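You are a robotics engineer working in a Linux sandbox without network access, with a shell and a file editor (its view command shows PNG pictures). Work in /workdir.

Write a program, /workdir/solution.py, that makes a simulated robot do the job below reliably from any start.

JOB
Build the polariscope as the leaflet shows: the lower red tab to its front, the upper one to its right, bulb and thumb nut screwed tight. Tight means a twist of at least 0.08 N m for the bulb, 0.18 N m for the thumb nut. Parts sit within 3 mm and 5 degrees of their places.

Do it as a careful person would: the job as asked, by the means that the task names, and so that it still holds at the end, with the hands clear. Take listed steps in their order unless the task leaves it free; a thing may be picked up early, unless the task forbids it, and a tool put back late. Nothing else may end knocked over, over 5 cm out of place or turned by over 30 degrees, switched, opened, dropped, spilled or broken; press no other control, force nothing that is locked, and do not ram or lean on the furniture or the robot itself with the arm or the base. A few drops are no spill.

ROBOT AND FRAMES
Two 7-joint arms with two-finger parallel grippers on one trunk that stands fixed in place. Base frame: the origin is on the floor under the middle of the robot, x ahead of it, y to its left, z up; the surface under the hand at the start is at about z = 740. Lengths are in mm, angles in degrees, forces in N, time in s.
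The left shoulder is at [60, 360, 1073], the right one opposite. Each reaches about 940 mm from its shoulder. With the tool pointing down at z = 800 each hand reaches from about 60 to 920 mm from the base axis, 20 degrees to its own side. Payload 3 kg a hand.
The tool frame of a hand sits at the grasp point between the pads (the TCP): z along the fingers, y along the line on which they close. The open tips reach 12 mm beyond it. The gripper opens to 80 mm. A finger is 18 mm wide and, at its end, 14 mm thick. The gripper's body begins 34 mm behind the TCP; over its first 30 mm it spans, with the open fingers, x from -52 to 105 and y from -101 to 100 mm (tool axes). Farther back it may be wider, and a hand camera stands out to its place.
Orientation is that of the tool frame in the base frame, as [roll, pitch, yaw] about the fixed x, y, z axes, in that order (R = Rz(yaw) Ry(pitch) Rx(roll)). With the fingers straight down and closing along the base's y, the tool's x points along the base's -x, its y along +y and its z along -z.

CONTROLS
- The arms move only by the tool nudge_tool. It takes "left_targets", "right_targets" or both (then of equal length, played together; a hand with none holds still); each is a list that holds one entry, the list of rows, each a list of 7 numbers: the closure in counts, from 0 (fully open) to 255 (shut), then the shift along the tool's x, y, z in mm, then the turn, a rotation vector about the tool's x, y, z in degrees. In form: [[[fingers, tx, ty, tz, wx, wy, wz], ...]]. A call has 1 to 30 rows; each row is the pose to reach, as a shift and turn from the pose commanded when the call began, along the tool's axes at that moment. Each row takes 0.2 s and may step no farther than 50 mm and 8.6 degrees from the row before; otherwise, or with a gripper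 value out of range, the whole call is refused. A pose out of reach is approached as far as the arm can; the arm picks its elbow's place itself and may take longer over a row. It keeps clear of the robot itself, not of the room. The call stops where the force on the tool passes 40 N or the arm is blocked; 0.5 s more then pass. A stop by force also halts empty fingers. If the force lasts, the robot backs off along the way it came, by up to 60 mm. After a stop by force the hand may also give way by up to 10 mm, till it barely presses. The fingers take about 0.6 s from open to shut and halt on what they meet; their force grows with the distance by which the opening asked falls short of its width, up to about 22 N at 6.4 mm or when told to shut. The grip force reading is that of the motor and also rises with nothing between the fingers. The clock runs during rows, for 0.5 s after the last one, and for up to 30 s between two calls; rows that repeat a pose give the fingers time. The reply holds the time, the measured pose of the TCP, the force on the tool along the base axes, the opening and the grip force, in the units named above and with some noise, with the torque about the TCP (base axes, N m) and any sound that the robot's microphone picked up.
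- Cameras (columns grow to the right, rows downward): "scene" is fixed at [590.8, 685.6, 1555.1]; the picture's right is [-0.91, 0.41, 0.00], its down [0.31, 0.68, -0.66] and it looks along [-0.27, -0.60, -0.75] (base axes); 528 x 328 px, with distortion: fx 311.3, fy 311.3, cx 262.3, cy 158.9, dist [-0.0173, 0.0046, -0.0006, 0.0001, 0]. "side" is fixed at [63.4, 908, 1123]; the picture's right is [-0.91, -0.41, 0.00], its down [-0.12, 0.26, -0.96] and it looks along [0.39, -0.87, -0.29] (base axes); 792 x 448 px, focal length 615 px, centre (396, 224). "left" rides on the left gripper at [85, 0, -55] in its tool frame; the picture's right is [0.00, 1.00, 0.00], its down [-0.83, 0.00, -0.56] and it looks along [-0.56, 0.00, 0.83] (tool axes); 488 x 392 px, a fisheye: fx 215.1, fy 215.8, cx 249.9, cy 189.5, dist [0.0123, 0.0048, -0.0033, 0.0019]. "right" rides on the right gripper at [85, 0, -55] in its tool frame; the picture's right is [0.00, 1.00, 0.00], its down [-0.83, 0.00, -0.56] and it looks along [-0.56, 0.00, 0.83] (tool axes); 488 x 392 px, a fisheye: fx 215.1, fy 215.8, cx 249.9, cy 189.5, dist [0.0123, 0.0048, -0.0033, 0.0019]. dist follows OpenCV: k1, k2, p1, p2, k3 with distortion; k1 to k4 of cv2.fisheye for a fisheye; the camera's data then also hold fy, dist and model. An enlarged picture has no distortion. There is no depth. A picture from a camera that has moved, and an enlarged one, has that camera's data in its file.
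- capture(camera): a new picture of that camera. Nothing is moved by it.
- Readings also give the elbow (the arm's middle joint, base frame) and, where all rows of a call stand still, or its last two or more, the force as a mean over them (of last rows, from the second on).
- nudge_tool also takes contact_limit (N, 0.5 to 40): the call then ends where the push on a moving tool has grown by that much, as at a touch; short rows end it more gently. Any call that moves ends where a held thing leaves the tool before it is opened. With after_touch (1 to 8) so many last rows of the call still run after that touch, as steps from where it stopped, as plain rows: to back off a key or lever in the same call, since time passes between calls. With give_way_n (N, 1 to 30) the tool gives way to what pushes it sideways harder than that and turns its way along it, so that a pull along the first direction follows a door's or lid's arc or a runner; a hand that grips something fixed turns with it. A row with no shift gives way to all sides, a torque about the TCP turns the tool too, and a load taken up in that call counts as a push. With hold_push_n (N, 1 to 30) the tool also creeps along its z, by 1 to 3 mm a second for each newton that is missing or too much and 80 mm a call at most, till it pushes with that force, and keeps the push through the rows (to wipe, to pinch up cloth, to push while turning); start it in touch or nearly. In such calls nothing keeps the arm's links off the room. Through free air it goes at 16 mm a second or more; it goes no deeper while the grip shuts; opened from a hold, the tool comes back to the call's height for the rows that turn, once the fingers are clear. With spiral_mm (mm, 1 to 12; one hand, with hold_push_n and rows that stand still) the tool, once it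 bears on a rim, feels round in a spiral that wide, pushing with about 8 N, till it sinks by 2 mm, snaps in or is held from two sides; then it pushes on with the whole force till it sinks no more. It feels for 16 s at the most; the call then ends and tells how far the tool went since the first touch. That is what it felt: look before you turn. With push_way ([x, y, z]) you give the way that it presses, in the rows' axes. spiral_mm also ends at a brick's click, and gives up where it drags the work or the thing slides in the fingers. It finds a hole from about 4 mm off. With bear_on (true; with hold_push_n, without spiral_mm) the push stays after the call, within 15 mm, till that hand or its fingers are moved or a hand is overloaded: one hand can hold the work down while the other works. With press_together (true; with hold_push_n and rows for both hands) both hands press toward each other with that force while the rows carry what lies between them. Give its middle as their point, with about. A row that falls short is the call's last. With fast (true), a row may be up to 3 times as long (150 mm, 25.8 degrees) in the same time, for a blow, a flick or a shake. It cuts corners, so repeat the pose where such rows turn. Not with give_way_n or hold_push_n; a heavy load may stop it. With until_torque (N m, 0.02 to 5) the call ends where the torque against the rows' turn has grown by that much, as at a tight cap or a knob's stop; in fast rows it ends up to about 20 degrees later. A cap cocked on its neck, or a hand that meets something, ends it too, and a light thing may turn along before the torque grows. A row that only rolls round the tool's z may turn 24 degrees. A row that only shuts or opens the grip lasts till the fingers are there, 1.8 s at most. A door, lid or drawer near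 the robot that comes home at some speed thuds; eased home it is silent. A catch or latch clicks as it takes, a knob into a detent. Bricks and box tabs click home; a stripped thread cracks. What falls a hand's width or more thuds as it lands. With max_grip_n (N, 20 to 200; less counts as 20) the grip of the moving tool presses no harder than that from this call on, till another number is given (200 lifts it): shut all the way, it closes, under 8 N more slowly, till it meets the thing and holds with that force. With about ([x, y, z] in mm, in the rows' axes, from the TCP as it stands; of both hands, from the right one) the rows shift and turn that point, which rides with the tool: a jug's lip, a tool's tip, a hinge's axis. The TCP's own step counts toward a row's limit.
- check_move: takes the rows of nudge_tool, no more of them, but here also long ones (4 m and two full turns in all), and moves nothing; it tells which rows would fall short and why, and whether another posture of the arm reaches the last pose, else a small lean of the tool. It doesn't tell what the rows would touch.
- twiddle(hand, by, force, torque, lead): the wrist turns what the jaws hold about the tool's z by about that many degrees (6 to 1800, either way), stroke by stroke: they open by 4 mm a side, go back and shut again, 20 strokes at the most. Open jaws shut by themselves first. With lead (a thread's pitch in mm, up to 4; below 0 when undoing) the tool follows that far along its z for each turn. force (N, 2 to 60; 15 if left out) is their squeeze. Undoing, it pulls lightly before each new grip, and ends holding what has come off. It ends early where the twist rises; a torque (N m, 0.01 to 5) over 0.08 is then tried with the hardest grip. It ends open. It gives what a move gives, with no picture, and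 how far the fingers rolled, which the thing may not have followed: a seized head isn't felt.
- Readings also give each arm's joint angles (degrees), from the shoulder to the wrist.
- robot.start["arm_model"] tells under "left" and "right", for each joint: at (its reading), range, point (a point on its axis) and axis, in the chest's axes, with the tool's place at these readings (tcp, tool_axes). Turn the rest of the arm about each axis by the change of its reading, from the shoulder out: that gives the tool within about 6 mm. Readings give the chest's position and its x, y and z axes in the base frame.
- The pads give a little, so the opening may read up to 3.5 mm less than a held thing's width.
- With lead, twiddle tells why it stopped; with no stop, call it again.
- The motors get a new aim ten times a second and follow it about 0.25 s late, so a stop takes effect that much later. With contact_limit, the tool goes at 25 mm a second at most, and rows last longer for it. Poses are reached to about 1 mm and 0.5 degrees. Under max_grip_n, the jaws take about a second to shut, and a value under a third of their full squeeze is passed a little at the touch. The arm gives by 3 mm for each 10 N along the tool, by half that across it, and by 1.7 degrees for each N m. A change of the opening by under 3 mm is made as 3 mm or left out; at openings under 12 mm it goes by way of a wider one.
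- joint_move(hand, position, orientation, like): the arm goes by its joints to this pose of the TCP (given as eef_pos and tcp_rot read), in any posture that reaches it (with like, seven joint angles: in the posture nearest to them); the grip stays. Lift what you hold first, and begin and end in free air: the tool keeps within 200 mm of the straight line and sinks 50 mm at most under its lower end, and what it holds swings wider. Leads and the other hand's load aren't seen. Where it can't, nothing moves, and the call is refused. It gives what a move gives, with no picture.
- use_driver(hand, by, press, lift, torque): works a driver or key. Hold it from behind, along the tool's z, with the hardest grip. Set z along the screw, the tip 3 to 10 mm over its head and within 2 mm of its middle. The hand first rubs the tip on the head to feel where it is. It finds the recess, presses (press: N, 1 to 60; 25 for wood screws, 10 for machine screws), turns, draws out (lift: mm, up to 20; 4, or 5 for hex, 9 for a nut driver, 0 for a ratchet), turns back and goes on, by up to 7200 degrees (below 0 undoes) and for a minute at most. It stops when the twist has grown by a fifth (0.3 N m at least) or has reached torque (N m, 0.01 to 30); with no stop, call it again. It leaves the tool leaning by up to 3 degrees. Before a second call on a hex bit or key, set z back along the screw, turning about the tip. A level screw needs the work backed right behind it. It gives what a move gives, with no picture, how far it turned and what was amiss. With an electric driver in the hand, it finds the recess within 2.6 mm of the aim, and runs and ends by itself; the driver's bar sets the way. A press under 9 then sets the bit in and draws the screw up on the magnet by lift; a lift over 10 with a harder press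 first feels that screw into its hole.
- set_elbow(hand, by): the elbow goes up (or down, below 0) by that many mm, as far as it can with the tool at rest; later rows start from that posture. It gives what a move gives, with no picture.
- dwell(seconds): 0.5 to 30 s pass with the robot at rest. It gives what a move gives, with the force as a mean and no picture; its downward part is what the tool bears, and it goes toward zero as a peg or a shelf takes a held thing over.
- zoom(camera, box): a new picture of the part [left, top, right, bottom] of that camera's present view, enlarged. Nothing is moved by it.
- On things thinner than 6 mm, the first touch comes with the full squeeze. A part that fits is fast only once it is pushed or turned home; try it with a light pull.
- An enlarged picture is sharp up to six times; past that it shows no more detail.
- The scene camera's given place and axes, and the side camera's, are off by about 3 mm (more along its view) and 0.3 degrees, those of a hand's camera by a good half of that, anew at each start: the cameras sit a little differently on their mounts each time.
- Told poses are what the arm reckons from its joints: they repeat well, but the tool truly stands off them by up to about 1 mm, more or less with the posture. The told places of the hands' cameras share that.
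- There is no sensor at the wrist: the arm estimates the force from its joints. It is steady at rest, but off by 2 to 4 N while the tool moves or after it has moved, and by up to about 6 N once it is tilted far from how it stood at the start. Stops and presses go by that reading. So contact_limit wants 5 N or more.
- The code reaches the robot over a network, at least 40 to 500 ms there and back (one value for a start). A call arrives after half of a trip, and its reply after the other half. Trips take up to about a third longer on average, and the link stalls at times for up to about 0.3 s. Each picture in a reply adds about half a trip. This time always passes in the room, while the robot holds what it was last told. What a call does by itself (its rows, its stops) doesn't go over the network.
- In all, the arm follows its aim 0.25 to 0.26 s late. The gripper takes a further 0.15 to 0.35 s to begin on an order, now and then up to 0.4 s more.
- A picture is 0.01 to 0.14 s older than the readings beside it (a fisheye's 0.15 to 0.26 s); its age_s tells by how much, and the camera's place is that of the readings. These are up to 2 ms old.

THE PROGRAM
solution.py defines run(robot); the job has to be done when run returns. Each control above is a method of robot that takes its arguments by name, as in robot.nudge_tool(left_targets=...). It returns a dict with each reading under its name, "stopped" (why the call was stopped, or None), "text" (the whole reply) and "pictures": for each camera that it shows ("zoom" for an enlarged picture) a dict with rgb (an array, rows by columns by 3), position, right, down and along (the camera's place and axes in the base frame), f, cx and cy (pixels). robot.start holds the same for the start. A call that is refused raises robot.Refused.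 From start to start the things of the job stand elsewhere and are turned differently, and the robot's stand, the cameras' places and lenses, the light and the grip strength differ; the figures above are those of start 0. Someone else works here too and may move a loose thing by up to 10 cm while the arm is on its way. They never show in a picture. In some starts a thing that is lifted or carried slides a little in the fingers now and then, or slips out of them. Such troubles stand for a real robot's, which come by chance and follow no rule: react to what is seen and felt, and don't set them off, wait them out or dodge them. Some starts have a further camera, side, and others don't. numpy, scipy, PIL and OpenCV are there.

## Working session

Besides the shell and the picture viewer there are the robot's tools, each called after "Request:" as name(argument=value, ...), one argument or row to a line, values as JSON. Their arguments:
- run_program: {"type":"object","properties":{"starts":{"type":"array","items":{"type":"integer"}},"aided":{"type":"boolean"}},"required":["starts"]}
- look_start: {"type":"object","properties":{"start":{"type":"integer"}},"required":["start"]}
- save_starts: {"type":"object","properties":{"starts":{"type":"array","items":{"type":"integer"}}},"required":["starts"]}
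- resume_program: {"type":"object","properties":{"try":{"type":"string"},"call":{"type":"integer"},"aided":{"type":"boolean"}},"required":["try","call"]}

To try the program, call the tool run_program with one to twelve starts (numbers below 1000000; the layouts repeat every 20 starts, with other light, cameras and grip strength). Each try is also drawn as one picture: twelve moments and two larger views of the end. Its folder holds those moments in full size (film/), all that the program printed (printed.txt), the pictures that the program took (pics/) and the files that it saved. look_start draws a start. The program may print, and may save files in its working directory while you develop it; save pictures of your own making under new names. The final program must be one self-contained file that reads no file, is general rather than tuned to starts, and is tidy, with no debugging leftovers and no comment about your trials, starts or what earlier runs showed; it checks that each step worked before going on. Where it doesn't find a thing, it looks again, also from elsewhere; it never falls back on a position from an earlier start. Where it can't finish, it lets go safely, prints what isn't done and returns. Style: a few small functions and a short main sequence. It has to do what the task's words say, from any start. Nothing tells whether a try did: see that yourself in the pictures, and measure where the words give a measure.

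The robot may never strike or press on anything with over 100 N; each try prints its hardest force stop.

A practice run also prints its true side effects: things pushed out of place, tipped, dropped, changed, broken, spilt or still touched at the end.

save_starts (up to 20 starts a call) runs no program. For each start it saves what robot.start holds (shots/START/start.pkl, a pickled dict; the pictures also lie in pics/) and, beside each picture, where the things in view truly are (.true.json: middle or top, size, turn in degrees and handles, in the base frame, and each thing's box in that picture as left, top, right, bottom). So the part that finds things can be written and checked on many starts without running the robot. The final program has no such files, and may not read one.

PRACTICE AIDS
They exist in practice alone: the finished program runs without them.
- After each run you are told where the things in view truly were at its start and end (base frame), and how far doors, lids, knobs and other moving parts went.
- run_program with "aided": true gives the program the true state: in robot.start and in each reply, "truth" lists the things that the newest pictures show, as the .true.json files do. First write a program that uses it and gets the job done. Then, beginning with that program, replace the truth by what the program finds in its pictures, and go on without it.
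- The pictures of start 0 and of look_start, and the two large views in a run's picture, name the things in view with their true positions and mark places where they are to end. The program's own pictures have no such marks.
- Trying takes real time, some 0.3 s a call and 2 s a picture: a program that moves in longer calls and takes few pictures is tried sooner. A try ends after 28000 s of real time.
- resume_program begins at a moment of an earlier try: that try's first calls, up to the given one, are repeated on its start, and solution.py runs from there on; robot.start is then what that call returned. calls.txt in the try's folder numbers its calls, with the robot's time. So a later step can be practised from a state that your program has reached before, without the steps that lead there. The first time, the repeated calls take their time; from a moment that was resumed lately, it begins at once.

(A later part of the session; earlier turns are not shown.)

```bash
cd /workdir && cat src/f_job.py
```

```text
# ---------------------------------------------------------------- the parts

TILTS = (0, -15, 15, 30)


class Grip:
    """A tool pose in a thing's own frame, the thing's width there and the opening to come with."""

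    def __init__(self, shape, pose):
        x, y, z = apply(np.linalg.inv(pose), shape.skin).T
        between_pads = (np.abs(x) < 9) & (np.abs(y) < 36) & (np.abs(z - 2.5) < 7.5)
        self.pose, self.width = pose, 2 * np.abs(y[between_pads]).max()
        self.gap, self.failures = min(round(self.width) + 15, 80), 0


def grips(shape, height, tilts=TILTS, headings=range(0, 360, 15), at=(0, 0), lie=np.eye(4)):
    """Grips on a shape that lies as `lie` says, with the finger tips clear of what it rests on."""
    lowest = {tilt: 1.5 + 12 * np.cos(np.radians(tilt)) + 9 * np.sin(np.radians(abs(tilt))) for tilt in tilts}
    return [Grip(shape, between(lie, tool((*at, max(height, lowest[tilt])), heading, tilt)))
            for tilt in tilts for heading in headings]


def lying_grips(shape, spots, tilts=TILTS, headings=(0, 180)):
    """Grips on a lying shape at these distances from its foot."""
    lie = LYING[shape].lie
    return [grip for z in spots for grip in grips(shape, lie[2, 3] + 4, tilts, headings, (lie[0, 3] + z, 0), lie)]


class Part(Thing):
    """`seat` is its place in the frame of `parent` and `yaw` its turn against the base. It dips into that
    place by `entry`. A threaded part then goes on by `thread` = (depth, lead, torque to tighten it with)."""

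    def __init__(self, name, shape, holds, parent, seat, entry=5.5, yaw=0, thread=None):
        super().__init__(name, shape)
        self.grips, self.parent, self.seat, self.entry, self.yaw, self.thread = holds, parent, seat, entry, yaw, thread
        self.home, self.strokes = parent.home + seat, []

    def place(self, base, turn=0):
        """Where it comes to rest when put in, turned about its axis by `turn`."""
        foot = apply(self.parent.pose, self.seat) + UP * (self.thread[0] if self.thread else 0)
        return upright(foot, bearing(base.pose[:3, 0]) + self.yaw + turn)

    def is_lying(self):
        return abs(self.pose[2, 2]) < 0.7 and self.shape in LYING

    def any_grips(self):
        """All grips on it, also those with which it can't be put in."""
        return BY_SIDE[self.shape] if self.is_lying() else self.grips + ARM_BY_RING * (self.shape is ARM)

    def is_ring(self):
        return self.shape in (HOUSING, DIFFUSER, FILTER, STAGE, MAGNIFIER)


def leaflet_steps(base):
    """The parts in the order in which the leaflet adds them."""
    by_wall = grips(STAGE, 15)
    beside_tab = [grip for grip in by_wall if abs(grip.pose[0, 1]) < 0.72]
    bulb = Part('bulb', BULB, grips(BULB, 40, (0, -10, 10, -20, 20)), base, (*LAMP_AXIS, 35), 4.6,
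                thread=(8.4, 2.82, 0.17))
    housing = Part('lamp housing', HOUSING, grips(HOUSING, 44), base, (*LAMP_AXIS, 34))
    diffuser = Part('diffuser', DIFFUSER, by_wall, housing, (0, 0, 56))
    lower = Part('lower filter', FILTER, beside_tab, diffuser, (0, 0, 12), yaw=180)
    stage = Part('stage', STAGE, by_wall, lower, (0, 0, 12))
    rod = Part('rod', ROD, grips(ROD, 44, (-20, 20, -30, 30)) + grips(ROD, 62), base, (*ROD_HOLDER, 34), 16)
    column = Part('column', COLUMN, grips(COLUMN, 157, headings=range(0, 360, 90)), base, (*COLUMN_SOCKET, 34), 36)
    arm = Part('filter arm', ARM, grips(ARM, 16, headings=(0, 180)) + grips(ARM, 25.5, [0], (90, 270)),
               column, (0, 0, 142), 32)
    nut = Part('thumb nut', NUT, grips(NUT, 15), arm, (0, 0, 26), 1.0, thread=(5.5, 1.0, 0.21))
    upper = Part('upper filter', FILTER, beside_tab, arm, (-70, 0, 12), yaw=-90)
    magnifier = Part('magnifier', MAGNIFIER, by_wall, upper, (0, 0, 12))
    return [bulb, housing, diffuser, lower, stage, rod, column, arm, nut, upper, magnifier]


BY_FOOT = {BULB: lying_grips(BULB, [8], (0, -15), [0]), ROD: lying_grips(ROD, [10], (0, -15), [0]),
           HOUSING: lying_grips(HOUSING, [10], (0, -15), [0]),
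           COLUMN: lying_grips(COLUMN, (60, 80, 100), (0, -15), [0])}
BY_HEAD = {shape: Grip(shape, tool((0, 0, z), 180))
           for shape, z in ((BULB, 40), (HOUSING, 44), (ROD, 62), (COLUMN, 157))}
BY_SIDE = {BULB: (lying_grips(BULB, [8]) + lying_grips(BULB, [26], headings=(90, 270))
                  + lying_grips(BULB, [35], headings=[end + turn for end in (0, 180) for turn in range(-30, 31, 15)])),
           HOUSING: lying_grips(HOUSING, [28]) + grips(HOUSING, 55, TILTS, (90, 270), (2.7, 0), LYING[HOUSING].lie),
           ROD: lying_grips(ROD, (10, 23, 36)),
           COLUMN: lying_grips(COLUMN, (40, 60, 80, 100, 120))}
ARM_BY_RING = grips(ARM, 13.5, TILTS, (0, 20, 40, 140, 160, 180, 200, 220, 320, 340), (-70, 0))
ACROSS_RACK = [grip for y in (-85, -30, -15, 0, 15, 30, 85) for grip in grips(RACK, 17, TILTS, (90, 270), (0, y))]


# ---------------------------------------------------------------- taking and putting

def choose(room, hands, holds, start, ends=()):
    """The best hand and grip to take a thing from `start` and to bring it to one of `ends`:
    the cost, the hand, the grip and the index of the end."""
    options = []
    for hand in hands:
        for grip in holds:
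            taking = room.cost(hand.side, start @ grip.pose, grip.gap)
            if taking < np.inf:
                costs = [room.cost(hand.side, end @ grip.pose, grip.gap) for end in ends] or [0]
                options.append((taking + min(costs) + 2 * grip.failures, hand, grip, int(np.argmin(costs))))
    return min(options, key=first, default=(np.inf, None, None, None))


def sight(bench, hand, thing, pose, spread, gap=None):
    """Looks at a thing from over a tool pose, and notes where it is."""
    points = apply(thing.pose, thing.shape.skin)
    bench.travel(hand, bench.vantage(hand, thing, points[::20], pose), gap)
    view, was = bench.view(hand, thing, points, 10), thing.pose
    fits = [(*fit([view], thing.shape, was, spread), 0)]
    if thing.is_astray():
        over = was @ thing.shape.flip
        fits += [(*fit([view], thing.shape, over, spread), 0.03 * (was[2, 2] - over[2, 2]))]
        fits += [(*fit_freely([view], thing.shape, guess), 0.12 - 0.03 * guess[2, 2]) for guess in (was, over)]
    found, support, _ = max(fits, key=lambda option: option[1] - option[2])
    if support < 0.5:
        thing.misses.append(was)
        raise Lost(f'the {thing.name} is not where it was')
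    thing.pose = found
    if found[:3, 2] @ was[:3, 2] < 0:
        raise Trouble('it lies the other way round')


def reach(hand, pose, grip):
    """Goes the last way to a grip on a thing at `pose`, ready to stop at a touch."""
    goal = pose @ grip.pose
    if hand.feel(goal) and np.linalg.norm(hand.pose[:3, 3] - goal[:3, 3]) > 1.5:
        grip.failures += 1
        raise Lost('the fingers met something on their way')


def close_on(hand, thing, grip):
    opening = hand.set_gap(0)
    if not grip.width - 9 < opening < grip.width + 2:
        hand.set_gap(grip.gap)
        raise Lost(f'the fingers shut to {opening} mm on the {thing.name}')
    hand.part, hand.hold = thing, np.linalg.inv(grip.pose)


def take(bench, thing, holds, ends=()):
    """Looks at a thing and grips it. Gives the hand, and which of the poses `ends` suits that grip."""
    room = Room(bench.others(thing))
    cost, hand, grip, _ = choose(room, bench.hands, holds, thing.pose, ends)
    if cost < np.inf:
        yaw = 8 if thing.shape.period or thing.pose[2, 2] < 0.7 else 0
        sight(bench, bench.use(hand), thing, thing.pose @ grip.pose, (3, 3, 0.7, 0.2, 0.2, yaw), grip.gap)
        cost, hand, grip, end = choose(room, [hand], holds, thing.pose, ends)
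    if cost == np.inf:
        raise Trouble(f'no hand has room to take the {thing.name}')
    bench.travel(hand, raised(thing.pose @ grip.pose, 35), grip.gap)
    reach(hand, thing.pose, grip)
    close_on(hand, thing, grip)
    return hand, end


def lift(hand):
    hand.move(raised(hand.pose, 25), 6, settle=0)


def let_go(hand):
    hand.part.pose, hand.part = hand.pose @ hand.hold, None
    hand.set_gap(hand.reading('opening') + 15)


def draw_level(hand, goal):
    """Brings a part that has swung down in the fingers back to level, with its free end bearing on the table."""
    overhang = 2 * (apply(goal @ hand.hold, hand.part.shape.skin.mean(0)) - goal[:3, 3]) * (1, 1, 0)
    hand.move(frame(overhang + 3 * UP) @ hand.pose)
    hand.bear_down(np.outer(np.linspace(-0.2, 1.2, 30).clip(0, 1), -overhang))
    hand.feel(raised(goal, -3), step=2)


def lower(bench, hand, place, entry):
    """Puts the held thing down at a place, feeling for its way in. Tells whether it got there."""
    goal, sag = place @ np.linalg.inv(hand.hold), 0 if entry else hand.sag()
    bench.travel(hand, raised(goal, entry + sag + 18), sag=sag)
    if not hand.feel(raised(goal, entry + 3), step=4):
        hand.feel(raised(goal, -3), step=2)
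    elif not entry:
        draw_level(hand, goal)
    for more in ({}, {'spiral_mm': 3}, {}):
        if entry and 1.5 < hand.pose[2, 3] - goal[2, 3] < entry + 3:
            hand.bear_down(np.zeros((6, 3)), **more)
    return hand.pose[2, 3] < goal[2, 3] + 1.5


def put_down(bench, hand, place, entry=0):
    """Lets the held part go at a place, or over it where it touches too soon."""
    part, there = hand.part, lower(bench, hand, place, entry)
    let_go(hand)
    if not there:
        part.trail = [part.pose]
        raise Lost(f'the {part.name} has come down in an unknown way')


def easiest(room, hand, places, extra=lambda place: 0):
    """The one of these places at which the hand can best put down what it holds."""
    gap, grip = min(round(hand.reading('opening')) + 15, 80), np.linalg.inv(hand.hold)
    options = [(room.cost(hand.side, place @ grip, gap) + np.linalg.norm((place @ grip - hand.pose)[:2, 3]) / 250,
                place) for place in places]
    options = [option for option in sorted(options, key=first) if option[0] < np.inf]
    if not options:
        raise Trouble(f'there is no room to put the {hand.part.name} down')
    return min(options[::len(options) // 100 + 1], key=lambda option: option[0] + extra(option[1]))[1]


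def put_away(bench, hand):
    """Stands the held part in its hole in the rack, or else puts it on the table, the way up that it is."""
    shape, room, upward = hand.part.shape, Room(bench.others()), -hand.hold[2, 2]
    places, entry = bench.free_places(room, shape, upward), 0
    if shape in RACK_HOLES and upward > 0.7:
        in_hole = [bench.rack.pose @ upright((0, RACK_HOLES[shape][0], 6), turn) for turn in range(0, 360, 30)]
        with suppress(Trouble):
            places, entry = [easiest(room, hand, in_hole)], 15
    put_down(bench, hand, easiest(room, hand, places), entry)


# ---------------------------------------------------------------- parts that are hard to take

def rack_grips(bench, shift, gone=()):
    """The grips on the rack with which the hand stays clear while it draws the rack by `shift`."""
    room = Room(bench.others(bench.rack, *bench.in_rack(), *gone))
    poses = [frame(t * shift) @ bench.rack.pose for t in (0.5, 1)]
    return [grip for grip in ACROSS_RACK
            if all(room.clearance(apply(pose @ grip.pose, hand_cloud(grip.gap))) for pose in poses)]


def slide_rack(bench, shift):
    """Draws the rack over the table with what stands in it."""
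    if shift.any():
        load = bench.in_rack()
        hand, _ = take(bench, bench.rack, rack_grips(bench, shift))
        bench.drawn = bench.drawn + shift
        hand.move(frame(shift) @ hand.pose, 6)
        let_go(hand)
        for thing in load:
            thing.pose = frame(shift) @ thing.pose


def shifted(things, *shifts):
    return [Thing(thing.name, thing.shape, frame(shift) @ thing.pose) for thing in things for shift in shifts]


def clearing(bench, part):
    """What best makes room to take a part: a shift of the rack, and loose parts to be set aside before it."""
    def cost(plan):
        shift, gone = plan
        room = Room(bench.others(part, *load, *gone) + shifted(load, shift))
        total = choose(room, bench.hands, part.any_grips(), part.pose)[0]
        total += np.linalg.norm(shift) / 100 + 2.5 * len(gone)
        if shift.any() and total < np.inf:
            room = Room(bench.others(bench.rack, *gone))
            total += choose(room, bench.hands, rack_grips(bench, shift, gone), bench.rack.pose)[0]
        return total

    def in_the_way(shift):
        track = Room(shifted([bench.rack], 0 * shift, shift / 2, shift))
        return [thing for thing in loose if track.clearance(apply(raised(thing.pose, 1), thing.shape.skin)) < 4]

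    load, plans = [bench.rack] + bench.in_rack(), [(np.zeros(3), [])]
    if part in load or cost(plans[0]) < 5:
        return plans[0]
    loose = [thing for thing in bench.others(part, *load) if not thing.fixed and isinstance(thing, Part)]
    plans += [(np.zeros(3), [thing]) for thing in loose if np.linalg.norm((thing.pose - part.pose)[:2, 3]) < 150]
    if np.linalg.norm((bench.rack.pose - part.pose)[:2, 3]) < 220:
        firm, body = Room(bench.others(*load, *loose)), apply(raised(bench.rack.pose, 1), RACK.skin[::3])
        for way in circle(1, 0, count=16):
            free = list(takewhile(lambda shift: firm.clearance(body + shift) >= 4, np.outer(range(20, 141, 10), way)))
            plans += [(shift, in_the_way(shift)) for shift in free[::-4]]
    return min(plans, key=cost)


def set_aside(bench, part, keep_free, holds=(), ends=()):
    """Moves a part to a free place, where it is easy to take by one of `holds` and to bring to one of `ends`."""
    room = Room(bench.others(part) + keep_free)
    places = bench.free_places(room, part.shape, part.pose[2, 2])
    hand, _ = take(bench, part, part.any_grips())
    place = easiest(room, hand, places, lambda place: choose(room, bench.hands, holds, place, ends)[0] if holds else 0)
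    lift(hand)
    put_down(bench, hand, place)


def make_room(bench, part, holds, ends=()):
    """Where a part is hard to take by one of `holds`, gets it out and lays it down anew."""
    cost = choose(Room(bench.others(part)), bench.hands, holds, part.pose, ends)[0]
    if part in bench.in_rack() or cost < (8 if ends else 4):
        return
    shift, gone = clearing(bench, part)
    track = shifted([bench.rack] + bench.in_rack(), -bench.drawn, shift / 2, shift)
    for thing in gone:
        set_aside(bench, thing, track + shifted([part], *circle(60, 0, count=6)))
    slide_rack(bench, shift)
    set_aside(bench, part, track, holds, ends)
    slide_rack(bench, -bench.drawn)


def take_over(giver, taker, grip):
    """Looks how the thing sits in the giver's fingers, and grips it there."""
    thing, held = giver.part, giver.pose @ giver.hold
    view = taker.look(apply(held, thing.shape.skin[::20]), 16, giver.bodies(giver.pose)[:1] + taker.bodies(taker.pose))
    fits = [(*fit([view], thing.shape, held, spread, giver.pose), doubt)
            for spread, doubt in (((1.5, 1, 1.5, 1, 3, 1), 0), ((3, 1, 3, 1, 14, 1), 0.05))]
    found, support, _ = max(fits, key=lambda option: option[1] - option[2])
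    if support < 0.45:
        raise Trouble('it has swung round in the fingers')
    giver.hold = between(giver.pose, found)
    taker.move(found @ grip.pose @ frame((0, 0, -28)))
    reach(taker, found, grip)
    close_on(taker, thing, grip)
    giver.part = None


def pass_over(bench, giver, grip):
    """Passes the held thing to the other hand, in the air over the bench. Gives that hand."""
    taker = next(hand for hand in bench.hands if hand is not giver)
    if (giver.hold @ grip.pose)[2, 2] < -0.7:
        meeting = tool((450, 0, 1080), 90 * SIGN[taker.side], 90)
    else:
        meeting = frame((500, 0, 1020), (0, 30, 0)) @ tool((0, 0, 0), -90 * SIGN[taker.side], -45)
    bench.travel(giver, meeting @ np.linalg.inv(giver.hold @ grip.pose))
    bench.travel(taker, meeting @ frame((0, 0, -110)), grip.gap)
    taker.move(meeting @ frame((15, 0, -45)))
    try:
        take_over(giver, taker, grip)
    except Trouble:
        taker.move(meeting @ frame((0, 0, -110)), 15)
        raise
    giver.set_gap(giver.reading('opening') + 15)
    giver.move(giver.pose @ frame((30, 0, -90)), 15)
    return bench.use(taker)


def stand_up(bench, part):
    """Takes a lying part by its foot and passes it to the other hand, which holds it by its head."""
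    make_room(bench, part, BY_FOOT[part.shape])
    hand, _ = take(bench, part, BY_FOOT[part.shape])
    lift(hand)
    return pass_over(bench, hand, BY_HEAD[part.shape])


def turn_over(bench, part):
    """Takes a part that is upside down. The other hand takes it over, crosswise, and puts it down upright."""
    shape, square = part.shape, [grip for grip in part.grips if tilt_of(grip.pose) < 1]
    holds = [grip for grip in grips(shape, shape.flip[2, 3] - 3, lie=shape.flip)
             if grip.width < 60 and any(abs(grip.pose[:3, 1] @ other.pose[:3, 1]) < 0.1 for other in square)]
    hand, _ = take(bench, part, holds)
    lift(hand)
    across = -SIGN[hand.side] * np.linalg.inv(hand.hold)[:3, 0]
    put_away(bench, pass_over(bench, hand, max(square, key=lambda grip: grip.pose[:3, 1] @ across)))


def topple(bench, part):
    """Pushes a part that stands on its edge over onto its foot, with shut fingers. It then has to be found anew."""
    points, room = apply(part.pose, part.shape.skin), Room(bench.others(part))
    top, way = points[points[:, 2] > points[:, 2].max() - 1].mean(0), -unit(part.pose[:3, 2] * (1, 1, 0))
    sweeps = [(hand, [tool(top + k * way, bearing(way) + turn, tilt) for k in (-34, 14)])
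              for hand in bench.hands for turn in range(0, 360, 90) for tilt in TILTS]
    cost, hand, (start, end) = min([(sum(room.cost(hand.side, pose, 0) for pose in sweep), hand, sweep)
                                    for hand, sweep in sweeps], key=first)
    part.misses.append(part.pose)
    if cost < np.inf:
        bench.use(hand).set_gap(0)
        bench.travel(hand, raised(start, 25))
        if not hand.feel(start):
            hand.feel(end)
    raise Lost('it stood on its edge')


# ---------------------------------------------------------------- the leaflet's steps

def sight_seat(bench, hand, part, turn):
    """Takes the held part to where the camera sees its seat, and notes where that is."""
    parent = part.parent
    parent.level()
    mouth = apply(raised(part.place(bench.base), part.entry), circle(max(hand.reading('opening') / 2, 16), 0))
    bench.travel(hand, bench.vantage(hand, parent, mouth, part.place(bench.base, turn) @ np.linalg.inv(hand.hold)))
    spread = (1.5, 1.5, 0.4, 0.2, 0.2, 0 if not parent.shape.period else 0.3 if parent is bench.base else 1.5)
    found, support = fit([bench.view(hand, parent, mouth, 14)], parent.shape, parent.pose, spread, frame(mouth.mean(0)))
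    if support < 0.45:
        raise Lost(f'the {parent.name} is not where it was')
    parent.pose = found


def sight_held(bench, hand):
    """Notes how the held part sits in the fingers: as it was gripped, slid down or turned."""
    shape, held = hand.part.shape, hand.pose @ hand.hold
    view = bench.view(hand, hand.part, apply(held, shape.skin[::20]) - 5 * UP, 12)
    snug = (1, 0.3, 1, 0.3, 1, 2 if shape is FILTER else 0.3)
    guesses = [(0, snug, 0), (0, (3, 0.5, 4, 1, 6, 3), 0.05), (0, (1, 0.5, 1, 6, 6, 3), 0.05)]
    guesses += [(slid, np.add(snug, (0, 0, 2, 0, 0, 0)), 0.03) for slid in (-6, 6, 12, 18)]
    fits = [(*fit([view], shape, raised(held, -slid), spread, hand.pose), doubt) for slid, spread, doubt in guesses]
    found, support, _ = max(fits, key=lambda option: option[1] - option[2])
    if support < 0.45:
        raise Trouble('it does not show in the fingers')
    hand.hold = between(hand.pose, found)


def centre(bench, hand):
    """Shifts and turns the held ring on its seat to the middle of its place, and lets go."""
    part, held = hand.part, hand.pose @ hand.hold
    aside = np.clip((apply(bench.base.pose, part.home) - held[:3, 3]) * (1, 1, 0), -2.5, 2.5)
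    turn = turn_of(between(held, part.place(bench.base)))[2] if part.shape.period else 0
    hand.move(frame(aside + 0.3 * UP) @ held @ upright(yaw=turn) @ np.linalg.inv(hand.hold))
    let_go(hand)


def put_in(bench, hand, turn):
    part = hand.part
    for _ in range(4):
        sight_seat(bench, hand, part, turn)
        sight_held(bench, hand)
        if lower(bench, hand, part.place(bench.base, turn), part.entry):
            part.strokes, part.misses, part.trail = [], [], []
            return centre(bench, hand) if part.is_ring() else let_go(hand)
        hand.move(raised(hand.pose, part.entry + 10), 5)
    raise Trouble('it does not go in')


def free_roll(room, hand, pose, gap):
    """How far the tool can roll clockwise from a pose, well clear of everything."""
    blocked = (roll for roll in range(0, 166, 15) if room.cost(hand.side, pose @ upright(yaw=roll), gap) > 4)
    return next(blocked, 180) - 15


def screw(bench, part):
    """Runs a part down its thread and tightens it, stroke by stroke within the room that the hand has.
    The torque reading wanders, so one stop proves little: the part counts as tight when two fresh
    strokes in a row stop early at the thread's end, or six before it."""
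    depth, lead, torque = part.thread
    room, start, strokes, end = Room(bench.others(part)), part.place(bench.base), part.strokes, depth / lead * 360
    sweep, hand, grip = max([(free_roll(room, hand, start @ grip.pose, grip.gap), hand, grip)
                             for hand in bench.hands for grip in part.grips if tilt_of(grip.pose) < 1],
                            key=lambda option: option[0] + 70 * (option[1] is bench.working))
    if sweep < 45:
        raise Trouble('no hand has room to turn it')

    def now():
        return raised(start, -min(lead * sum(strokes) / 360, depth))

    bench.travel(bench.use(hand), raised(start @ grip.pose, 25), grip.gap)
    reach(hand, now(), grip)
    while sum(strokes) + sweep < end - 60:
        strokes.append(sweep)
        if hand.spin(sweep, lead):
            raise Trouble('it does not turn')
    while sum(strokes) < end + 1000:
        hand.move(now() @ grip.pose, settle=0)
        close_on(hand, part, grip)
        strokes.append(hand.tighten(sweep, lead, torque))
        let_go(hand)
        if max(strokes[-2 if sum(strokes) > end + 5 else -6:]) < 30:
            return
    raise Trouble('it does not get tight')


def misfit(bench, part):
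    """Looks at a part in its place. Gives how far it is off its seat and off its place over the base,
    how much too high it is, and how far it leans and is turned."""
    hand, period, radius = bench.working, part.shape.period, part.shape.solids[0].half[0]
    over = tool(apply(part.pose, (0, 0, part.grips[0].pose[2, 3])), heading_of(hand.pose))
    sight(bench, hand, part, over, (1.5, 1.5, 1.5, 2, 2, 3 * bool(period)))
    error = between(raised(part.place(bench.base), -part.thread[0] if part.thread else 0), part.pose)
    aside = between(bench.base.pose, part.pose)[:2, 3] - part.home[:2]
    lean = angle(error[:3, 2], UP)
    yaw = abs((bearing(error[:3, 0]) + period / 2) % period - period / 2) if period else 0
    return np.linalg.norm(error[:2, 3]), np.linalg.norm(aside), error[2, 3] + radius * np.radians(lean), lean, yaw


def press_home(bench, part):
    """Presses with shut fingers on the high side of a ring that sits askew."""
    hand, spot = bench.working, apply(part.pose, part.shape.flip[:3, 3]) - 24 * unit(part.pose[:3, 2] * (1, 1, 0))
    hand.set_gap(0)
    bench.travel(hand, tool(spot + 24 * UP, heading_of(hand.pose)))
    hand.feel(raised(hand.pose, -20), 8, 1.5)


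def set_right(bench, part):
    centre(bench, take(bench, part, part.grips)[0])


def check(bench, part):
    """Makes sure that a part sits in its place. A ring that nearly does is pressed home or set right."""
    for mendable in (part.is_ring(), part.is_ring(), False):
        off, aside, high, lean, yaw = misfit(bench, part)
        if mendable and off < 4 and high > 1.8:
            press_home(bench, part)
        elif mendable and off < 4 and (aside > 2.2 or yaw > 2.5):
            set_right(bench, part)
        else:
            break
    if min(off, aside) > 2.8 or high > 2.4 or lean > 4.5 or yaw > 4:
        raise Trouble(f'it sits {off:.1f} mm off and {high:.1f} mm high, '
                      f'leaning by {lean:.1f} and turned by {yaw:.1f} degrees')
    part.fixed = part.parent.fixed = True
    part.level()


def check_tab(bench, part):
    """Looks whether a filter has kept its turn under the ring on it, and turns it back if not."""
    for _ in range(3):
        sight(bench, bench.working, part, tool(apply(part.pose, (0, 0, 14)), 0), (1.5, 1.5, 0.5, 0.2, 0.2, 5))
        part.level()
        if abs(turn_of(between(part.pose, part.place(bench.base)))[2]) < 3:
            return
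        set_right(bench, part)
    raise Trouble(f'the tab of the {part.name} does not stay in its place')


def fetch(bench, part):
    """Picks a part up. Gives the hand that holds it and the turn about its axis with which to put it in."""
    places = [part.place(bench.base, turn) for turn in range(0, 360, part.shape.period or 15)]
    if abs(part.pose[2, 2]) < 0.5 and part.shape in ON_EDGE:
        topple(bench, part)
    if part.pose[2, 2] < 0 and not part.is_lying():
        turn_over(bench, part)
    if part.is_lying():
        hand = stand_up(bench, part)
        place = easiest(Room(bench.others()), hand, places)
    else:
        make_room(bench, part, part.grips, places)
        hand, best = take(bench, part, part.grips, places)
        place = places[best]
        lift(hand)
    return hand, turn_of(between(places[0], place))[2]


def install(bench, part):
    if part.pose is None:
        raise Lost('it is not in sight')
    if not part.fixed:
        if not part.thread or np.linalg.norm((part.pose - part.place(bench.base))[:3, 3]) > 15:
            put_in(bench, *fetch(bench, part))
        if part.thread:
            screw(bench, part)
        check(bench, part)
    if part.parent.shape is FILTER:
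        check_tab(bench, part.parent)
    slide_rack(bench, -bench.drawn)


def free_hands(bench):
    for hand in bench.hands:
        if hand.part is bench.rack or hand.part and hand.part.fixed:
            let_go(hand)
        elif hand.part:
            put_away(bench, bench.use(hand))


def persist(bench, step, *parts):
    """Tries a step several times, looking anew for what is lost. Tells whether it is done."""
    lost = False
    for _ in range(9):
        try:
            free_hands(bench)
            if lost:
                bench.survey()
            step(bench, *parts)
            return True
        except (Trouble, bench.robot.Refused) as trouble:
            print(f'{parts[0].name if parts else step.__name__}: {trouble}')
            lost = isinstance(trouble, Lost)
    return False


def prepare(bench):
    """Sets the cameras right and finds the things on the bench."""
    for hand in bench.hands:
        bench.park(hand)
        if not hand.calibrate():
            hand.move(frame((80, 0, 0)) @ hand.pose)
            hand.calibrate()
    for _ in range(3):
        if any(thing.pose is None for thing in bench.things):
            bench.survey()
    for thing in (bench.base, bench.leaflet, bench.rack):
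        if thing.pose is None:
            raise Lost(f'the {thing.name} is not in sight')
    bench.leaflet.fixed = True
    hand = bench.use(bench.hands[int(bench.base.pose[1, 3] < 0)])
    sight(bench, hand, bench.base, tool(apply(bench.base.pose, (20, 0, 60)), 0), (2, 2, 1, 0.1, 0.1, 2))


def finish(bench):
    slide_rack(bench, -bench.drawn)
    for hand in bench.hands:
        bench.park(hand)


def run(robot):
    bench = Bench(robot)
    parts = leaflet_steps(bench.base)
    bench.things += parts
    done = list(takewhile(lambda part: persist(bench, install, part), parts)) if persist(bench, prepare) else []
    persist(bench, finish)
    if len(done) < len(parts):
        print('Not done:', ', '.join(part.name for part in parts[len(done):]))
```

```bash
cd /workdir && cat src/e_bench.py src/d_hand.py
```

```text
# ---------------------------------------------------------------- the bench

class Room:
    """The heights of things over the bench, widened by several margins."""
    CELL, CORNER, CELLS = 2.0, np.array([0.0, -900.0]), (600, 900)
    MARGINS, LINK = (2, 4, 8, 14, 22), 60

    def __init__(self, things):
        heights = np.full(self.CELLS, TABLE - 2, np.float32)
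        for thing in things:
            points = apply(thing.pose, thing.shape.skin)
            np.maximum.at(heights, self.cells(points), points[:, 2])
        self.heights = {margin: cv2.dilate(heights, cv2.getStructuringElement(cv2.MORPH_ELLIPSE, (margin + 1,) * 2))
                        for margin in (*self.MARGINS, self.LINK)}
        self.costs = {}

    def cells(self, points):
        cells = np.rint((points[:, :2] - self.CORNER) / self.CELL)
        return tuple(np.clip(cells, 0, np.array(self.CELLS) - 1).astype(int).T)

    def headroom(self, points, margin):
        return (points[:, 2] - self.heights[margin][self.cells(points)]).min()

    def clearance(self, points):
        """The widest margin that these points keep to their sides; 0 where they would touch."""
        cells = self.cells(points)
        return max([0] + [m for m in self.MARGINS if (points[:, 2] >= self.heights[m][cells]).all()])

    def bare(self, spots):
        """Those of the spots on which nothing stands."""
        return spots[self.heights[2][self.cells(spots)] < TABLE + 5]

    def resting(self, shape, rows):
        """The poses in which a shape would rest on the low things under it, from rows of x, y, z and yaw."""
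        body = apply(shape.lie, shape.skin)
        sole = body[body[:, 2] < 5]
        points = placed(stances(rows), sole[::len(sole) // 40 + 1])
        under = np.clip(self.heights[2][self.cells(points.reshape(-1, 3))], TABLE, TABLE + 34).reshape(len(rows), -1)
        leans = np.vstack([np.zeros(3)] + [circle(degrees, 0) for degrees in (7, 14, 21, 29, 38)])
        slopes = np.tan(np.radians(np.linalg.norm(leans, axis=1)))[:, None] * unit(np.cross(UP, leans))
        arms = points - rows[:, None, :3]
        heights = np.array([(under - arms @ slope).max(1) for slope in slopes])
        leaning = displaced(np.eye(4), np.c_[rows[:, :2], heights.min(0), leans[heights.argmin(0)]])
        return leaning @ stances(rows * (0, 0, 0, 1)) @ shape.lie

    def link_room(self, posture):
        return self.headroom(posture.links - 55 * UP, self.LINK)

    def cost(self, side, pose, gap):
        """How awkward it is to bring the open hand straight down to a pose; infinite where it can't be done."""
        key = (side, gap, *np.rint(pose[:3] * (20, 20, 20, 1) + 0.2).flat)
        if key not in self.costs:
            self.costs[key] = np.inf
            clearance = self.clearance(apply(pose, hand_cloud(gap)))
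            if clearance and SIGN[side] * pose[1, 3] > -230:
                postures = [Posture(side, raised(pose, by)) for by in (0, 70, max(960 - pose[2, 3], 90))]
                slack = min(posture.slack() for posture in postures)
                if slack > 0 and self.link_room(postures[0]) > 0:
                    self.costs[key] = (16 / clearance + 3 * (1 - slack) ** 2 + tilt_of(pose) / 25
                                       + abs(postures[0].roll) / 300 + min(SIGN[side] * pose[1, 3], 0) ** 2 / 20000
                                       + 12 * abs(pose[2, 1]))
        return self.costs[key]


@lru_cache
def hand_cloud(gap):
    return np.vstack([fingers(gap).skin, PALM.skin])


class Thing:
    def __init__(self, name, shape, pose=None):
        self.name, self.shape, self.pose = name, shape, pose
        self.home = np.zeros(3)   # where its foot belongs, in the frame of the polariscope's base
        self.fixed = False        # True once its place is certain not to change
        self.misses = []          # poses at which a close look did not find it
        self.trail = []           # poses along the way on which it slipped out of the fingers

    def is_astray(self):
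        """Whether it is a part that may have come to lie any way."""
        return self.shape not in (BASE, LEAFLET, RACK) and bool(self.misses or self.trail)

    def level(self):
        self.pose = upright((*self.pose[:2, 3], TABLE + self.home[2]), bearing(self.pose[:3, 0]))


class Bench:
    """The two hands, and all that is known of the things on the bench."""

    def __init__(self, robot):
        self.robot = robot
        self.hands = [Hand(robot, side) for side in ('left', 'right')]
        self.base, self.leaflet, self.rack = Thing('base', BASE), Thing('leaflet', LEAFLET), Thing('rack', RACK)
        self.things = [self.base, self.leaflet, self.rack]
        self.surveys, self.working, self.top = 0, None, None
        self.drawn = np.zeros(3)   # how far the rack has been drawn aside

    def others(self, *things):
        held = [hand.part for hand in self.hands]
        return [t for t in self.things if t.pose is not None and t not in things and t not in held]

    def in_rack(self):
        return [t for t in self.others(self.rack)
                if t.pose[2, 2] > 0.9 and RACK.contains(between(self.rack.pose, t.pose)[None, :3, 3] - 3 * UP)[0]]

    def neighbours(self, thing, point):
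        """The shapes and poses of what may stand between a camera and a point of a thing."""
        return [(t.shape, t.pose) for t in self.others(thing, self.leaflet)
                if np.linalg.norm(t.pose[:2, 3] - point[:2]) < 150]

    def free_places(self, room, shape, upward):
        """Places well inside the table top with room for a shape whose axis points up by so much."""
        lie = LYING[shape].lie if shape in LYING and abs(upward) < 0.7 else shape.flip if upward < 0 else shape.lie
        spots = [spot for spot in lattice(range(300, 621, 40), range(-420, 421, 60), [TABLE])
                 if (self.top.find_simplex((spot + circle(90, 0))[:, :2]) >= 0).all()]
        places = stances(np.array([(*spot, yaw) for spot in spots for yaw in range(0, 360, 45)])) @ lie
        return [place for place in places if room.clearance(apply(raised(place, 1), shape.skin[::9])) > 14]

    def travel(self, hand, goal, gap=None, least=0.0, sag=0.0):
        """Up, across and down to a pose, clear of everything and no lower than `least`.
        A load is raised only where it has to be, with `sag` to spare under it."""
        room = Room(self.others())
        cloud = np.vstack([hand.cloud(), fingers(gap or hand.reading('opening')).skin])[::3]
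        across = swing(hand.side, hand.pose, goal)
        spare = [min(room.headroom(apply(p, cloud), 14), room.link_room(Posture(hand.side, p))) for p in across]
        needed = [pose[2, 3] - room_left + (25 + sag if hand.part else 15) for pose, room_left in zip(across, spare)]
        foresight, least = 3 if hand.part else len(across), max(least, min(hand.pose[2, 3], goal[2, 3]))
        across = [raised(p, max(max(*needed[:i + foresight], least) - p[2, 3], 0)) for i, p in enumerate(across)]
        if gap and across[0][2, 3] > hand.pose[2, 3] + 1:
            hand.move(across[0], 35, settle=0)
        hand.gap = gap or hand.gap
        corners = [hand.pose, *across, goal]
        hand.follow([pose for start, end in zip(corners, corners[1:]) for pose in straight(start, end, 40)], settle=3)
        hand.raise_elbow()

    def vantage(self, hand, thing, points, pose):
        """A clear place over a tool pose from which the camera sees most of these points of a thing."""
        room, cloud, near = Room(self.others()), hand.cloud()[::3], self.neighbours(thing, points[0])
        ahead = unit(np.cross(pose[:3, 1], UP))
        options = []
        for forward, sideways in lattice([30, 0, 60], [0, -45, 45]):
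            option = frame(forward * ahead + sideways * pose[:3, 1]) @ pose
            option = raised(option, max(25 if hand.part else 55, 26 - room.headroom(apply(option, cloud), 14)))
            seen = unblocked((option @ hand.mount)[:3, 3], points, near + hand.bodies(option)).mean()
            detour = option[2, 3] - pose[2, 3] + abs(sideways) + abs(forward - 30)
            options.append((seen - detour / 400 - 2 * (Posture(hand.side, option).slack() < 0), option))
        return max(options, key=first)[1]

    def view(self, hand, thing, points, margin=8.0):
        """An enlarged picture of these points of a thing, from where the hand is."""
        own = hand.bodies(hand.pose)[:1 if thing is hand.part else 2]
        return hand.look(points, margin, own + self.neighbours(thing, points[0]))

    def park(self, hand, gap=None):
        goal = tool((400, SIGN[hand.side] * 450, 1040), 0, 20)
        if np.linalg.norm(hand.pose[:3, 3] - goal[:3, 3]) > 20:
            self.travel(hand, goal, gap)
        hand.unwind()

    def use(self, hand):
        """Takes the other hand out of this one's way."""
        self.working = hand
        for other in self.hands:
            if other is not hand:
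                self.park(other)
        return hand

    def overview(self):
        """Pictures of the whole bench from above, each time from other places."""
        x, ys = [(580, (130, 380)), (540, (40, 280)), (600, (200, 440))][self.surveys % 3]
        self.surveys += 1
        views = []
        for hand in self.hands:
            self.use(hand)
            cx, cy = hand.lens['cx'], hand.lens['cy']
            for y in ys:
                self.travel(hand, tool((x, SIGN[hand.side] * y, 1060), 0, 20), 80, least=1040)
                views.append(hand.zoom([cx - 150, max(cy - 172, 0), cx + 150, max(cy - 172, 0) + 300]))
                views[-1].colours = colour_maps(views[-1].rgb)
        return views

    def survey(self):
        """Finds anew all things that are not fixed. One that does not show keeps its last known place."""
        views = self.overview()
        self.top, spots = table_top(views)
        found = [thing for thing in self.things if thing.fixed]
        for thing in sorted(self.things, key=lambda thing: PLAINEST_FIRST.index(thing.shape)):
            if not thing.fixed:
                options = self.guesses(views, thing, spots, found)
                if thing.is_astray():
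                    options += self.odd_guesses(views, thing, spots)
                rating, pose = max([(rating - self.doubt(thing, pose), pose) for pose, rating in options],
                                   key=first, default=(0, None))
                if rating > 1.12:
                    thing.pose = pose
                    found.append(thing)

    def doubt(self, thing, pose):
        """What speaks against a place: a close look that found nothing there, or its distance from the robot."""
        misses = sum(np.linalg.norm((pose - miss)[:3, 3]) < 25 and angle(pose[:3, 2], miss[:3, 2]) < 15
                     for miss in thing.misses)
        return 0.3 * misses + max(np.linalg.norm(pose[:2, 3]) - 750, 0) / 600 * (thing is not self.leaflet)

    def guesses(self, views, thing, spots, found):
        """Poses that a thing may have, on the table top away from what is found or in the rack's empty holes."""
        shape, room = thing.shape, Room(found)
        free = room.bare(spots)
        options = [] if shape in RACK_HOLES else sightings(views, shape, free)
        if shape in LYING:
            unlikely = 0.2 * (shape is not BULB)
            options += [(pose, rating - unlikely) for pose, rating in sightings(views, LYING[shape], free)]
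        if self.rack in found:
            holes = [self.rack.pose @ frame((0, y, 6)) for y in RACK_HOLES.get(shape, ())]
            options += [standing(views, shape, hole, 1.5) for hole in holes
                        if room.headroom(apply(hole, [30 * UP]), 8) > 0]
        return options

    def odd_guesses(self, views, part, spots):
        """Poses that a part may have after a fall: on other things, on its edge, or standing where it came down."""
        room = Room(self.others(part, self.leaflet))
        near = spots[room.heights[Room.LINK if part.shape is COLUMN else 22][room.cells(spots)] > TABLE]
        ways = [part.shape] * (part.shape not in RACK_HOLES) + [LYING.get(part.shape)]
        options = [option for way in ways if way for option in sightings(views, way, near, room)]
        options += [option for way in ON_EDGE.get(part.shape, ()) for option in sightings(views, way, room.bare(spots))]
        if part.shape in (ROD, COLUMN):
            options += [standing(views, part.shape, upright((*pose[:2, 3], TABLE), bearing(pose[:3, 0])), 25)
                        for pose in part.trail]
        return [(pose, rating - 0.15) for pose, rating in options]


def standing(views, shape, pose, spread):
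    """The best match for a shape that stands near a pose, and its rating."""
    near = sorted(views, key=lambda view: abs(view.camera[1, 3] - pose[1, 3]))[:3]
    pose, support = fit(near, shape, pose, (spread, spread, 0, 0, 0, 0.5 * spread * bool(shape.period)))
    (colour, points), = shape.marks.items()
    return pose, support + max(view.pick(view.colours[colour], apply(pose, points)).mean() for view in near)


# ---------------------------------------------------------------- one arm

SHOULDER = {'left': np.array([60.0, 360.0, 1073.0]), 'right': np.array([60.0, -360.0, 1073.0])}
SIGN = {'left': 1, 'right': -1}
UPPER_ARM, FOREARM, FOREARM_KINK, WRIST_HEIGHT, WRIST_OFFSET = 326.6, 392.8, 12.1, 207.0, 88.0


class Posture:
    """How an arm stands, elbow up, with its tool at a pose."""

    def __init__(self, side, pose):
        axis = pose[:3, 2]
        flange = pose[:3, 3] - WRIST_HEIGHT * axis - SHOULDER[side]
        outward = unit(flange * (1, 1, 0))
        for _ in range(5):
            wrist = flange - WRIST_OFFSET * outward
            self.stretch, level = np.linalg.norm(wrist), unit(wrist * (1, 1, 0))
            inner = (self.stretch ** 2 + FOREARM ** 2 - UPPER_ARM ** 2) / (2 * self.stretch * FOREARM)
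            pitch = np.arcsin(wrist[2] / self.stretch) - np.arccos(np.clip(inner, -1, 1)) - np.radians(FOREARM_KINK)
            forearm, across = np.cos(pitch) * level + np.sin(pitch) * UP, np.cross(UP, level)
            hinge = unit(np.cross(forearm, axis))
            if hinge @ across < 0 and angle(forearm, axis) < 50:
                hinge = -hinge
            outward = np.cross(axis, hinge)
        self.twist = angle(hinge, across)
        self.bend = np.degrees(np.arctan2(forearm @ outward, forearm @ axis))
        roll = SIGN[side] * bearing([-pose[:3, 0] @ outward, -pose[:3, 0] @ hinge])
        self.roll = wrap(roll + 45) - 45
        self.heading = bearing(level) + SIGN[side] * self.roll
        self.links = SHOULDER[side] + np.array([flange, wrist] + [wrist - k * forearm for k in (60, 120, 180)])

    def slack(self):
        """How far the posture is from the arm's limits; below 0 it is out of reach."""
        return min((708 - self.stretch) / 50, (self.stretch - 225) / 100, (self.bend + 22) / 40,
                   (65 - self.twist) / 50, (153 - abs(self.roll + 45)) / 25, 1)


def swing(side, start, end):
    """Poses from one to the other, turning the way round that the wrist allows."""
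    about_up = Posture(side, end).heading - Posture(side, start).heading
    rest = turn_of(between(upright(yaw=about_up) @ start, end))
    count = int(max(np.linalg.norm(end[:3, 3] - start[:3, 3]) / 35, (abs(about_up) + np.linalg.norm(rest)) / 7.5)) + 1
    poses = [upright(yaw=t * about_up) @ start @ frame(turn=t * rest) for t in np.linspace(0, 1, count + 1)]
    for pose, position in zip(poses, np.linspace(start[:3, 3], end[:3, 3], count + 1)):
        pose[:3, 3] = position
    return poses


def straight(start, end, step):
    change = between(start, end)
    shift, turn = change[:3, 3], turn_of(change)
    count = int(max(np.linalg.norm(shift) / step, np.linalg.norm(turn) / 7.5)) + 1
    return [start @ frame(t * shift, t * turn) for t in np.linspace(0, 1, count + 1)[1:]]


class Hand:
    def __init__(self, robot, side):
        self.robot, self.side, self.reply = robot, side, robot.start
        self.lens = robot.start['pictures'][side]
        axes = np.transpose([self.lens[key] for key in ('right', 'down', 'along')])
        camera = frame(self.lens['position'], np.degrees(Rotation.from_matrix(axes).as_rotvec()))
        self.mount = between(self.pose, camera)
        self.gap = 80.0       # the opening asked for
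        self.part = None      # what the fingers hold
        self.hold = None      # that part's pose in the tool frame

    def reading(self, name):
        return self.reply[f'{self.side}_{name}']

    @property
    def pose(self):
        turn = Rotation.from_euler('xyz', self.reading('tcp_rot'), degrees=True).as_rotvec()
        return frame(self.reading('eef_pos'), np.degrees(turn))

    def bodies(self, pose):
        """The fingers and what they hold, each a shape with its pose, for a tool at `pose`."""
        return [(fingers(self.reading('opening')), pose)] + ([(self.part.shape, pose @ self.hold)] if self.part else [])

    def cloud(self):
        """Points that cover the hand and its load, in the tool frame."""
        return np.vstack([PALM.skin] + [apply(pose, shape.skin) for shape, pose in self.bodies(np.eye(4))])

    def sag(self):
        """How much deeper the held part would hang if it swung round between the pads."""
        points = apply(self.hold, self.part.shape.skin)
        return np.linalg.norm(points[:, ::2], axis=1).max() - points[:, 2].max()

    def send(self, shifts, gaps=None, **options):
        """One call, each row a pose relative to the present one. Gives why it stopped, if it did."""
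        rows = [[float(x) for x in (255 * (1 - gap / 80), *shift[:3, 3], *turn_of(shift))]
                for shift, gap in zip(shifts, gaps or [self.gap] * len(shifts))]
        self.reply = self.robot.nudge_tool(**{self.side + '_targets': [rows]}, **options)
        if self.part and ('left the tool' in str(self.reply['stopped']) or self.reading('opening') < 3):
            self.part.trail = list(np.linspace(self.part.pose, self.pose @ self.hold, 4))
            self.part.pose, self.part = None, None
            raise Lost('it slipped out of the fingers')
        return self.reply['stopped']

    def follow(self, poses, settle=2):
        for i in range(0, len(poses), 21):
            batch = straight(self.pose, poses[i], 45) + poses[i + 1:i + 21]
            stopped = self.send([between(self.pose, pose) for pose in batch + batch[-1:] * settle])
            if stopped or np.linalg.norm(self.pose[:3, 3] - batch[-1][:3, 3]) > 8:
                raise Trouble(f'the {self.side} arm did not get there ({stopped or "out of reach"})')

    def move(self, pose, step=20.0, settle=2):
        self.follow(straight(self.pose, pose, step), settle)

    def feel(self, pose, limit=8.0, step=3.0):
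        """Moves till the pose or a touch, and leaves no push on what it met. Tells whether the touch stopped it."""
        start = self.pose
        step = max(step, np.linalg.norm(pose[:3, 3] - start[:3, 3]) / 25)
        stopped = self.send([between(start, p) for p in straight(start, pose, step) + [pose]], contact_limit=limit)
        if not stopped and self.pose[2, 3] > pose[2, 3] + 1:
            self.send([between(pose, raised(pose, self.pose[2, 3] - pose[2, 3]))] * 2)
        return bool(stopped)

    def bear_down(self, shifts, **options):
        """Presses down lightly while the tool goes through these shifts, given along the base's axes."""
        axes = self.pose[:3, :3]
        down = [float(x) for x in -UP @ axes]
        self.send([frame(shift @ axes) for shift in shifts], hold_push_n=10, push_way=down, **options)

    def set_gap(self, gap):
        self.gap = min(gap, 80.0)
        self.send([np.eye(4)] * 2)
        return self.reading('opening')

    def spin(self, by, lead):
        """One quick stroke along a thread: shuts, turns, opens and turns back."""
        turns = np.linspace(0, by, int(by / 22) + 2)
        forth = [frame((0, 0, lead * turn / 360), (0, 0, turn)) for turn in turns]
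        back = [frame(forth[-1][:3, 3], (0, 0, turn)) for turn in turns[::-1]]
        return self.send(forth + back, [0] * len(forth) + [self.gap] * len(back))

    def tighten(self, by, lead, torque):
        """Turns slowly along a thread till the twist has grown by `torque`. Gives how far it turned."""
        start, turns = self.pose, np.linspace(0, by, int(by / 7) + 2)[1:]
        self.send([frame((0, 0, lead * turn / 360), (0, 0, turn)) for turn in turns], until_torque=torque)
        return turn_of(between(start, self.pose))[2]

    def elbow_aside(self):
        """How far the elbow has swung from over the line between shoulder and wrist."""
        level = unit((Posture(self.side, self.pose).links[1] - SHOULDER[self.side]) * (1, 1, 0))
        return abs(np.cross(UP, level) @ (self.reading('elbow') - SHOULDER[self.side]))

    def raise_elbow(self):
        if self.elbow_aside() > 60:
            self.reply = self.robot.set_elbow(hand=self.side, by=250)

    def unwind(self):
        """In free air: brings the joints back to their plain posture when they have wandered from it."""
        like, posture = list(self.reading('joint angles')), Posture(self.side, self.pose)
        if self.elbow_aside() > 90 or abs(like[2]) > 50:
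            like[0] = -SIGN[self.side] * bearing(posture.links[1] - SHOULDER[self.side])
            like[2], like[4], like[6] = 0, 0, posture.roll
            with suppress(self.robot.Refused):
                self.reply = self.robot.joint_move(hand=self.side, position=list(self.reading('eef_pos')),
                                                   orientation=list(self.reading('tcp_rot')),
                                                   like=[float(q) for q in like])

    def zoom(self, box, blockers=()):
        picture = self.robot.zoom(camera=self.side, box=[float(x) for x in box])['pictures']['zoom']
        return View(picture, self.pose @ self.mount, blockers)

    def look(self, points, margin=6.0, blockers=()):
        """An enlarged picture that holds these points."""
        local = apply(np.linalg.inv(self.pose @ self.mount), points)
        off_axis = np.arctan2(np.linalg.norm(local[:, :2], axis=1), local[:, 2])
        pixels = unit(local[:, :2]) * (self.lens['f'] * off_axis)[:, None] + (self.lens['cx'], self.lens['cy'])
        size = np.array(self.lens['rgb'].shape[1::-1])
        scale = self.lens['f'] / np.linalg.norm(local.mean(0))
        half = np.clip(max(np.ptp(pixels, axis=0).max() / 2 + margin * scale, 45 * scale), 40, 160)
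        middle = np.clip((pixels.min(0) + pixels.max(0)) / 2, half, size - half)
        return self.zoom([*(middle - half), *(middle + half)], blockers)

    def calibrate(self):
        """Finds where the camera truly sits, from where it sees the finger pads."""
        pads = Pads(self.set_gap(40))
        view = self.look(apply(self.pose, pads.skin), margin=7)
        seen, support = fit([view], pads, self.pose, (2, 2, 2.5, 0, 0, 0.15), self.pose)
        if support > 0.6:
            self.mount = between(seen, view.camera)
        return support > 0.6
```

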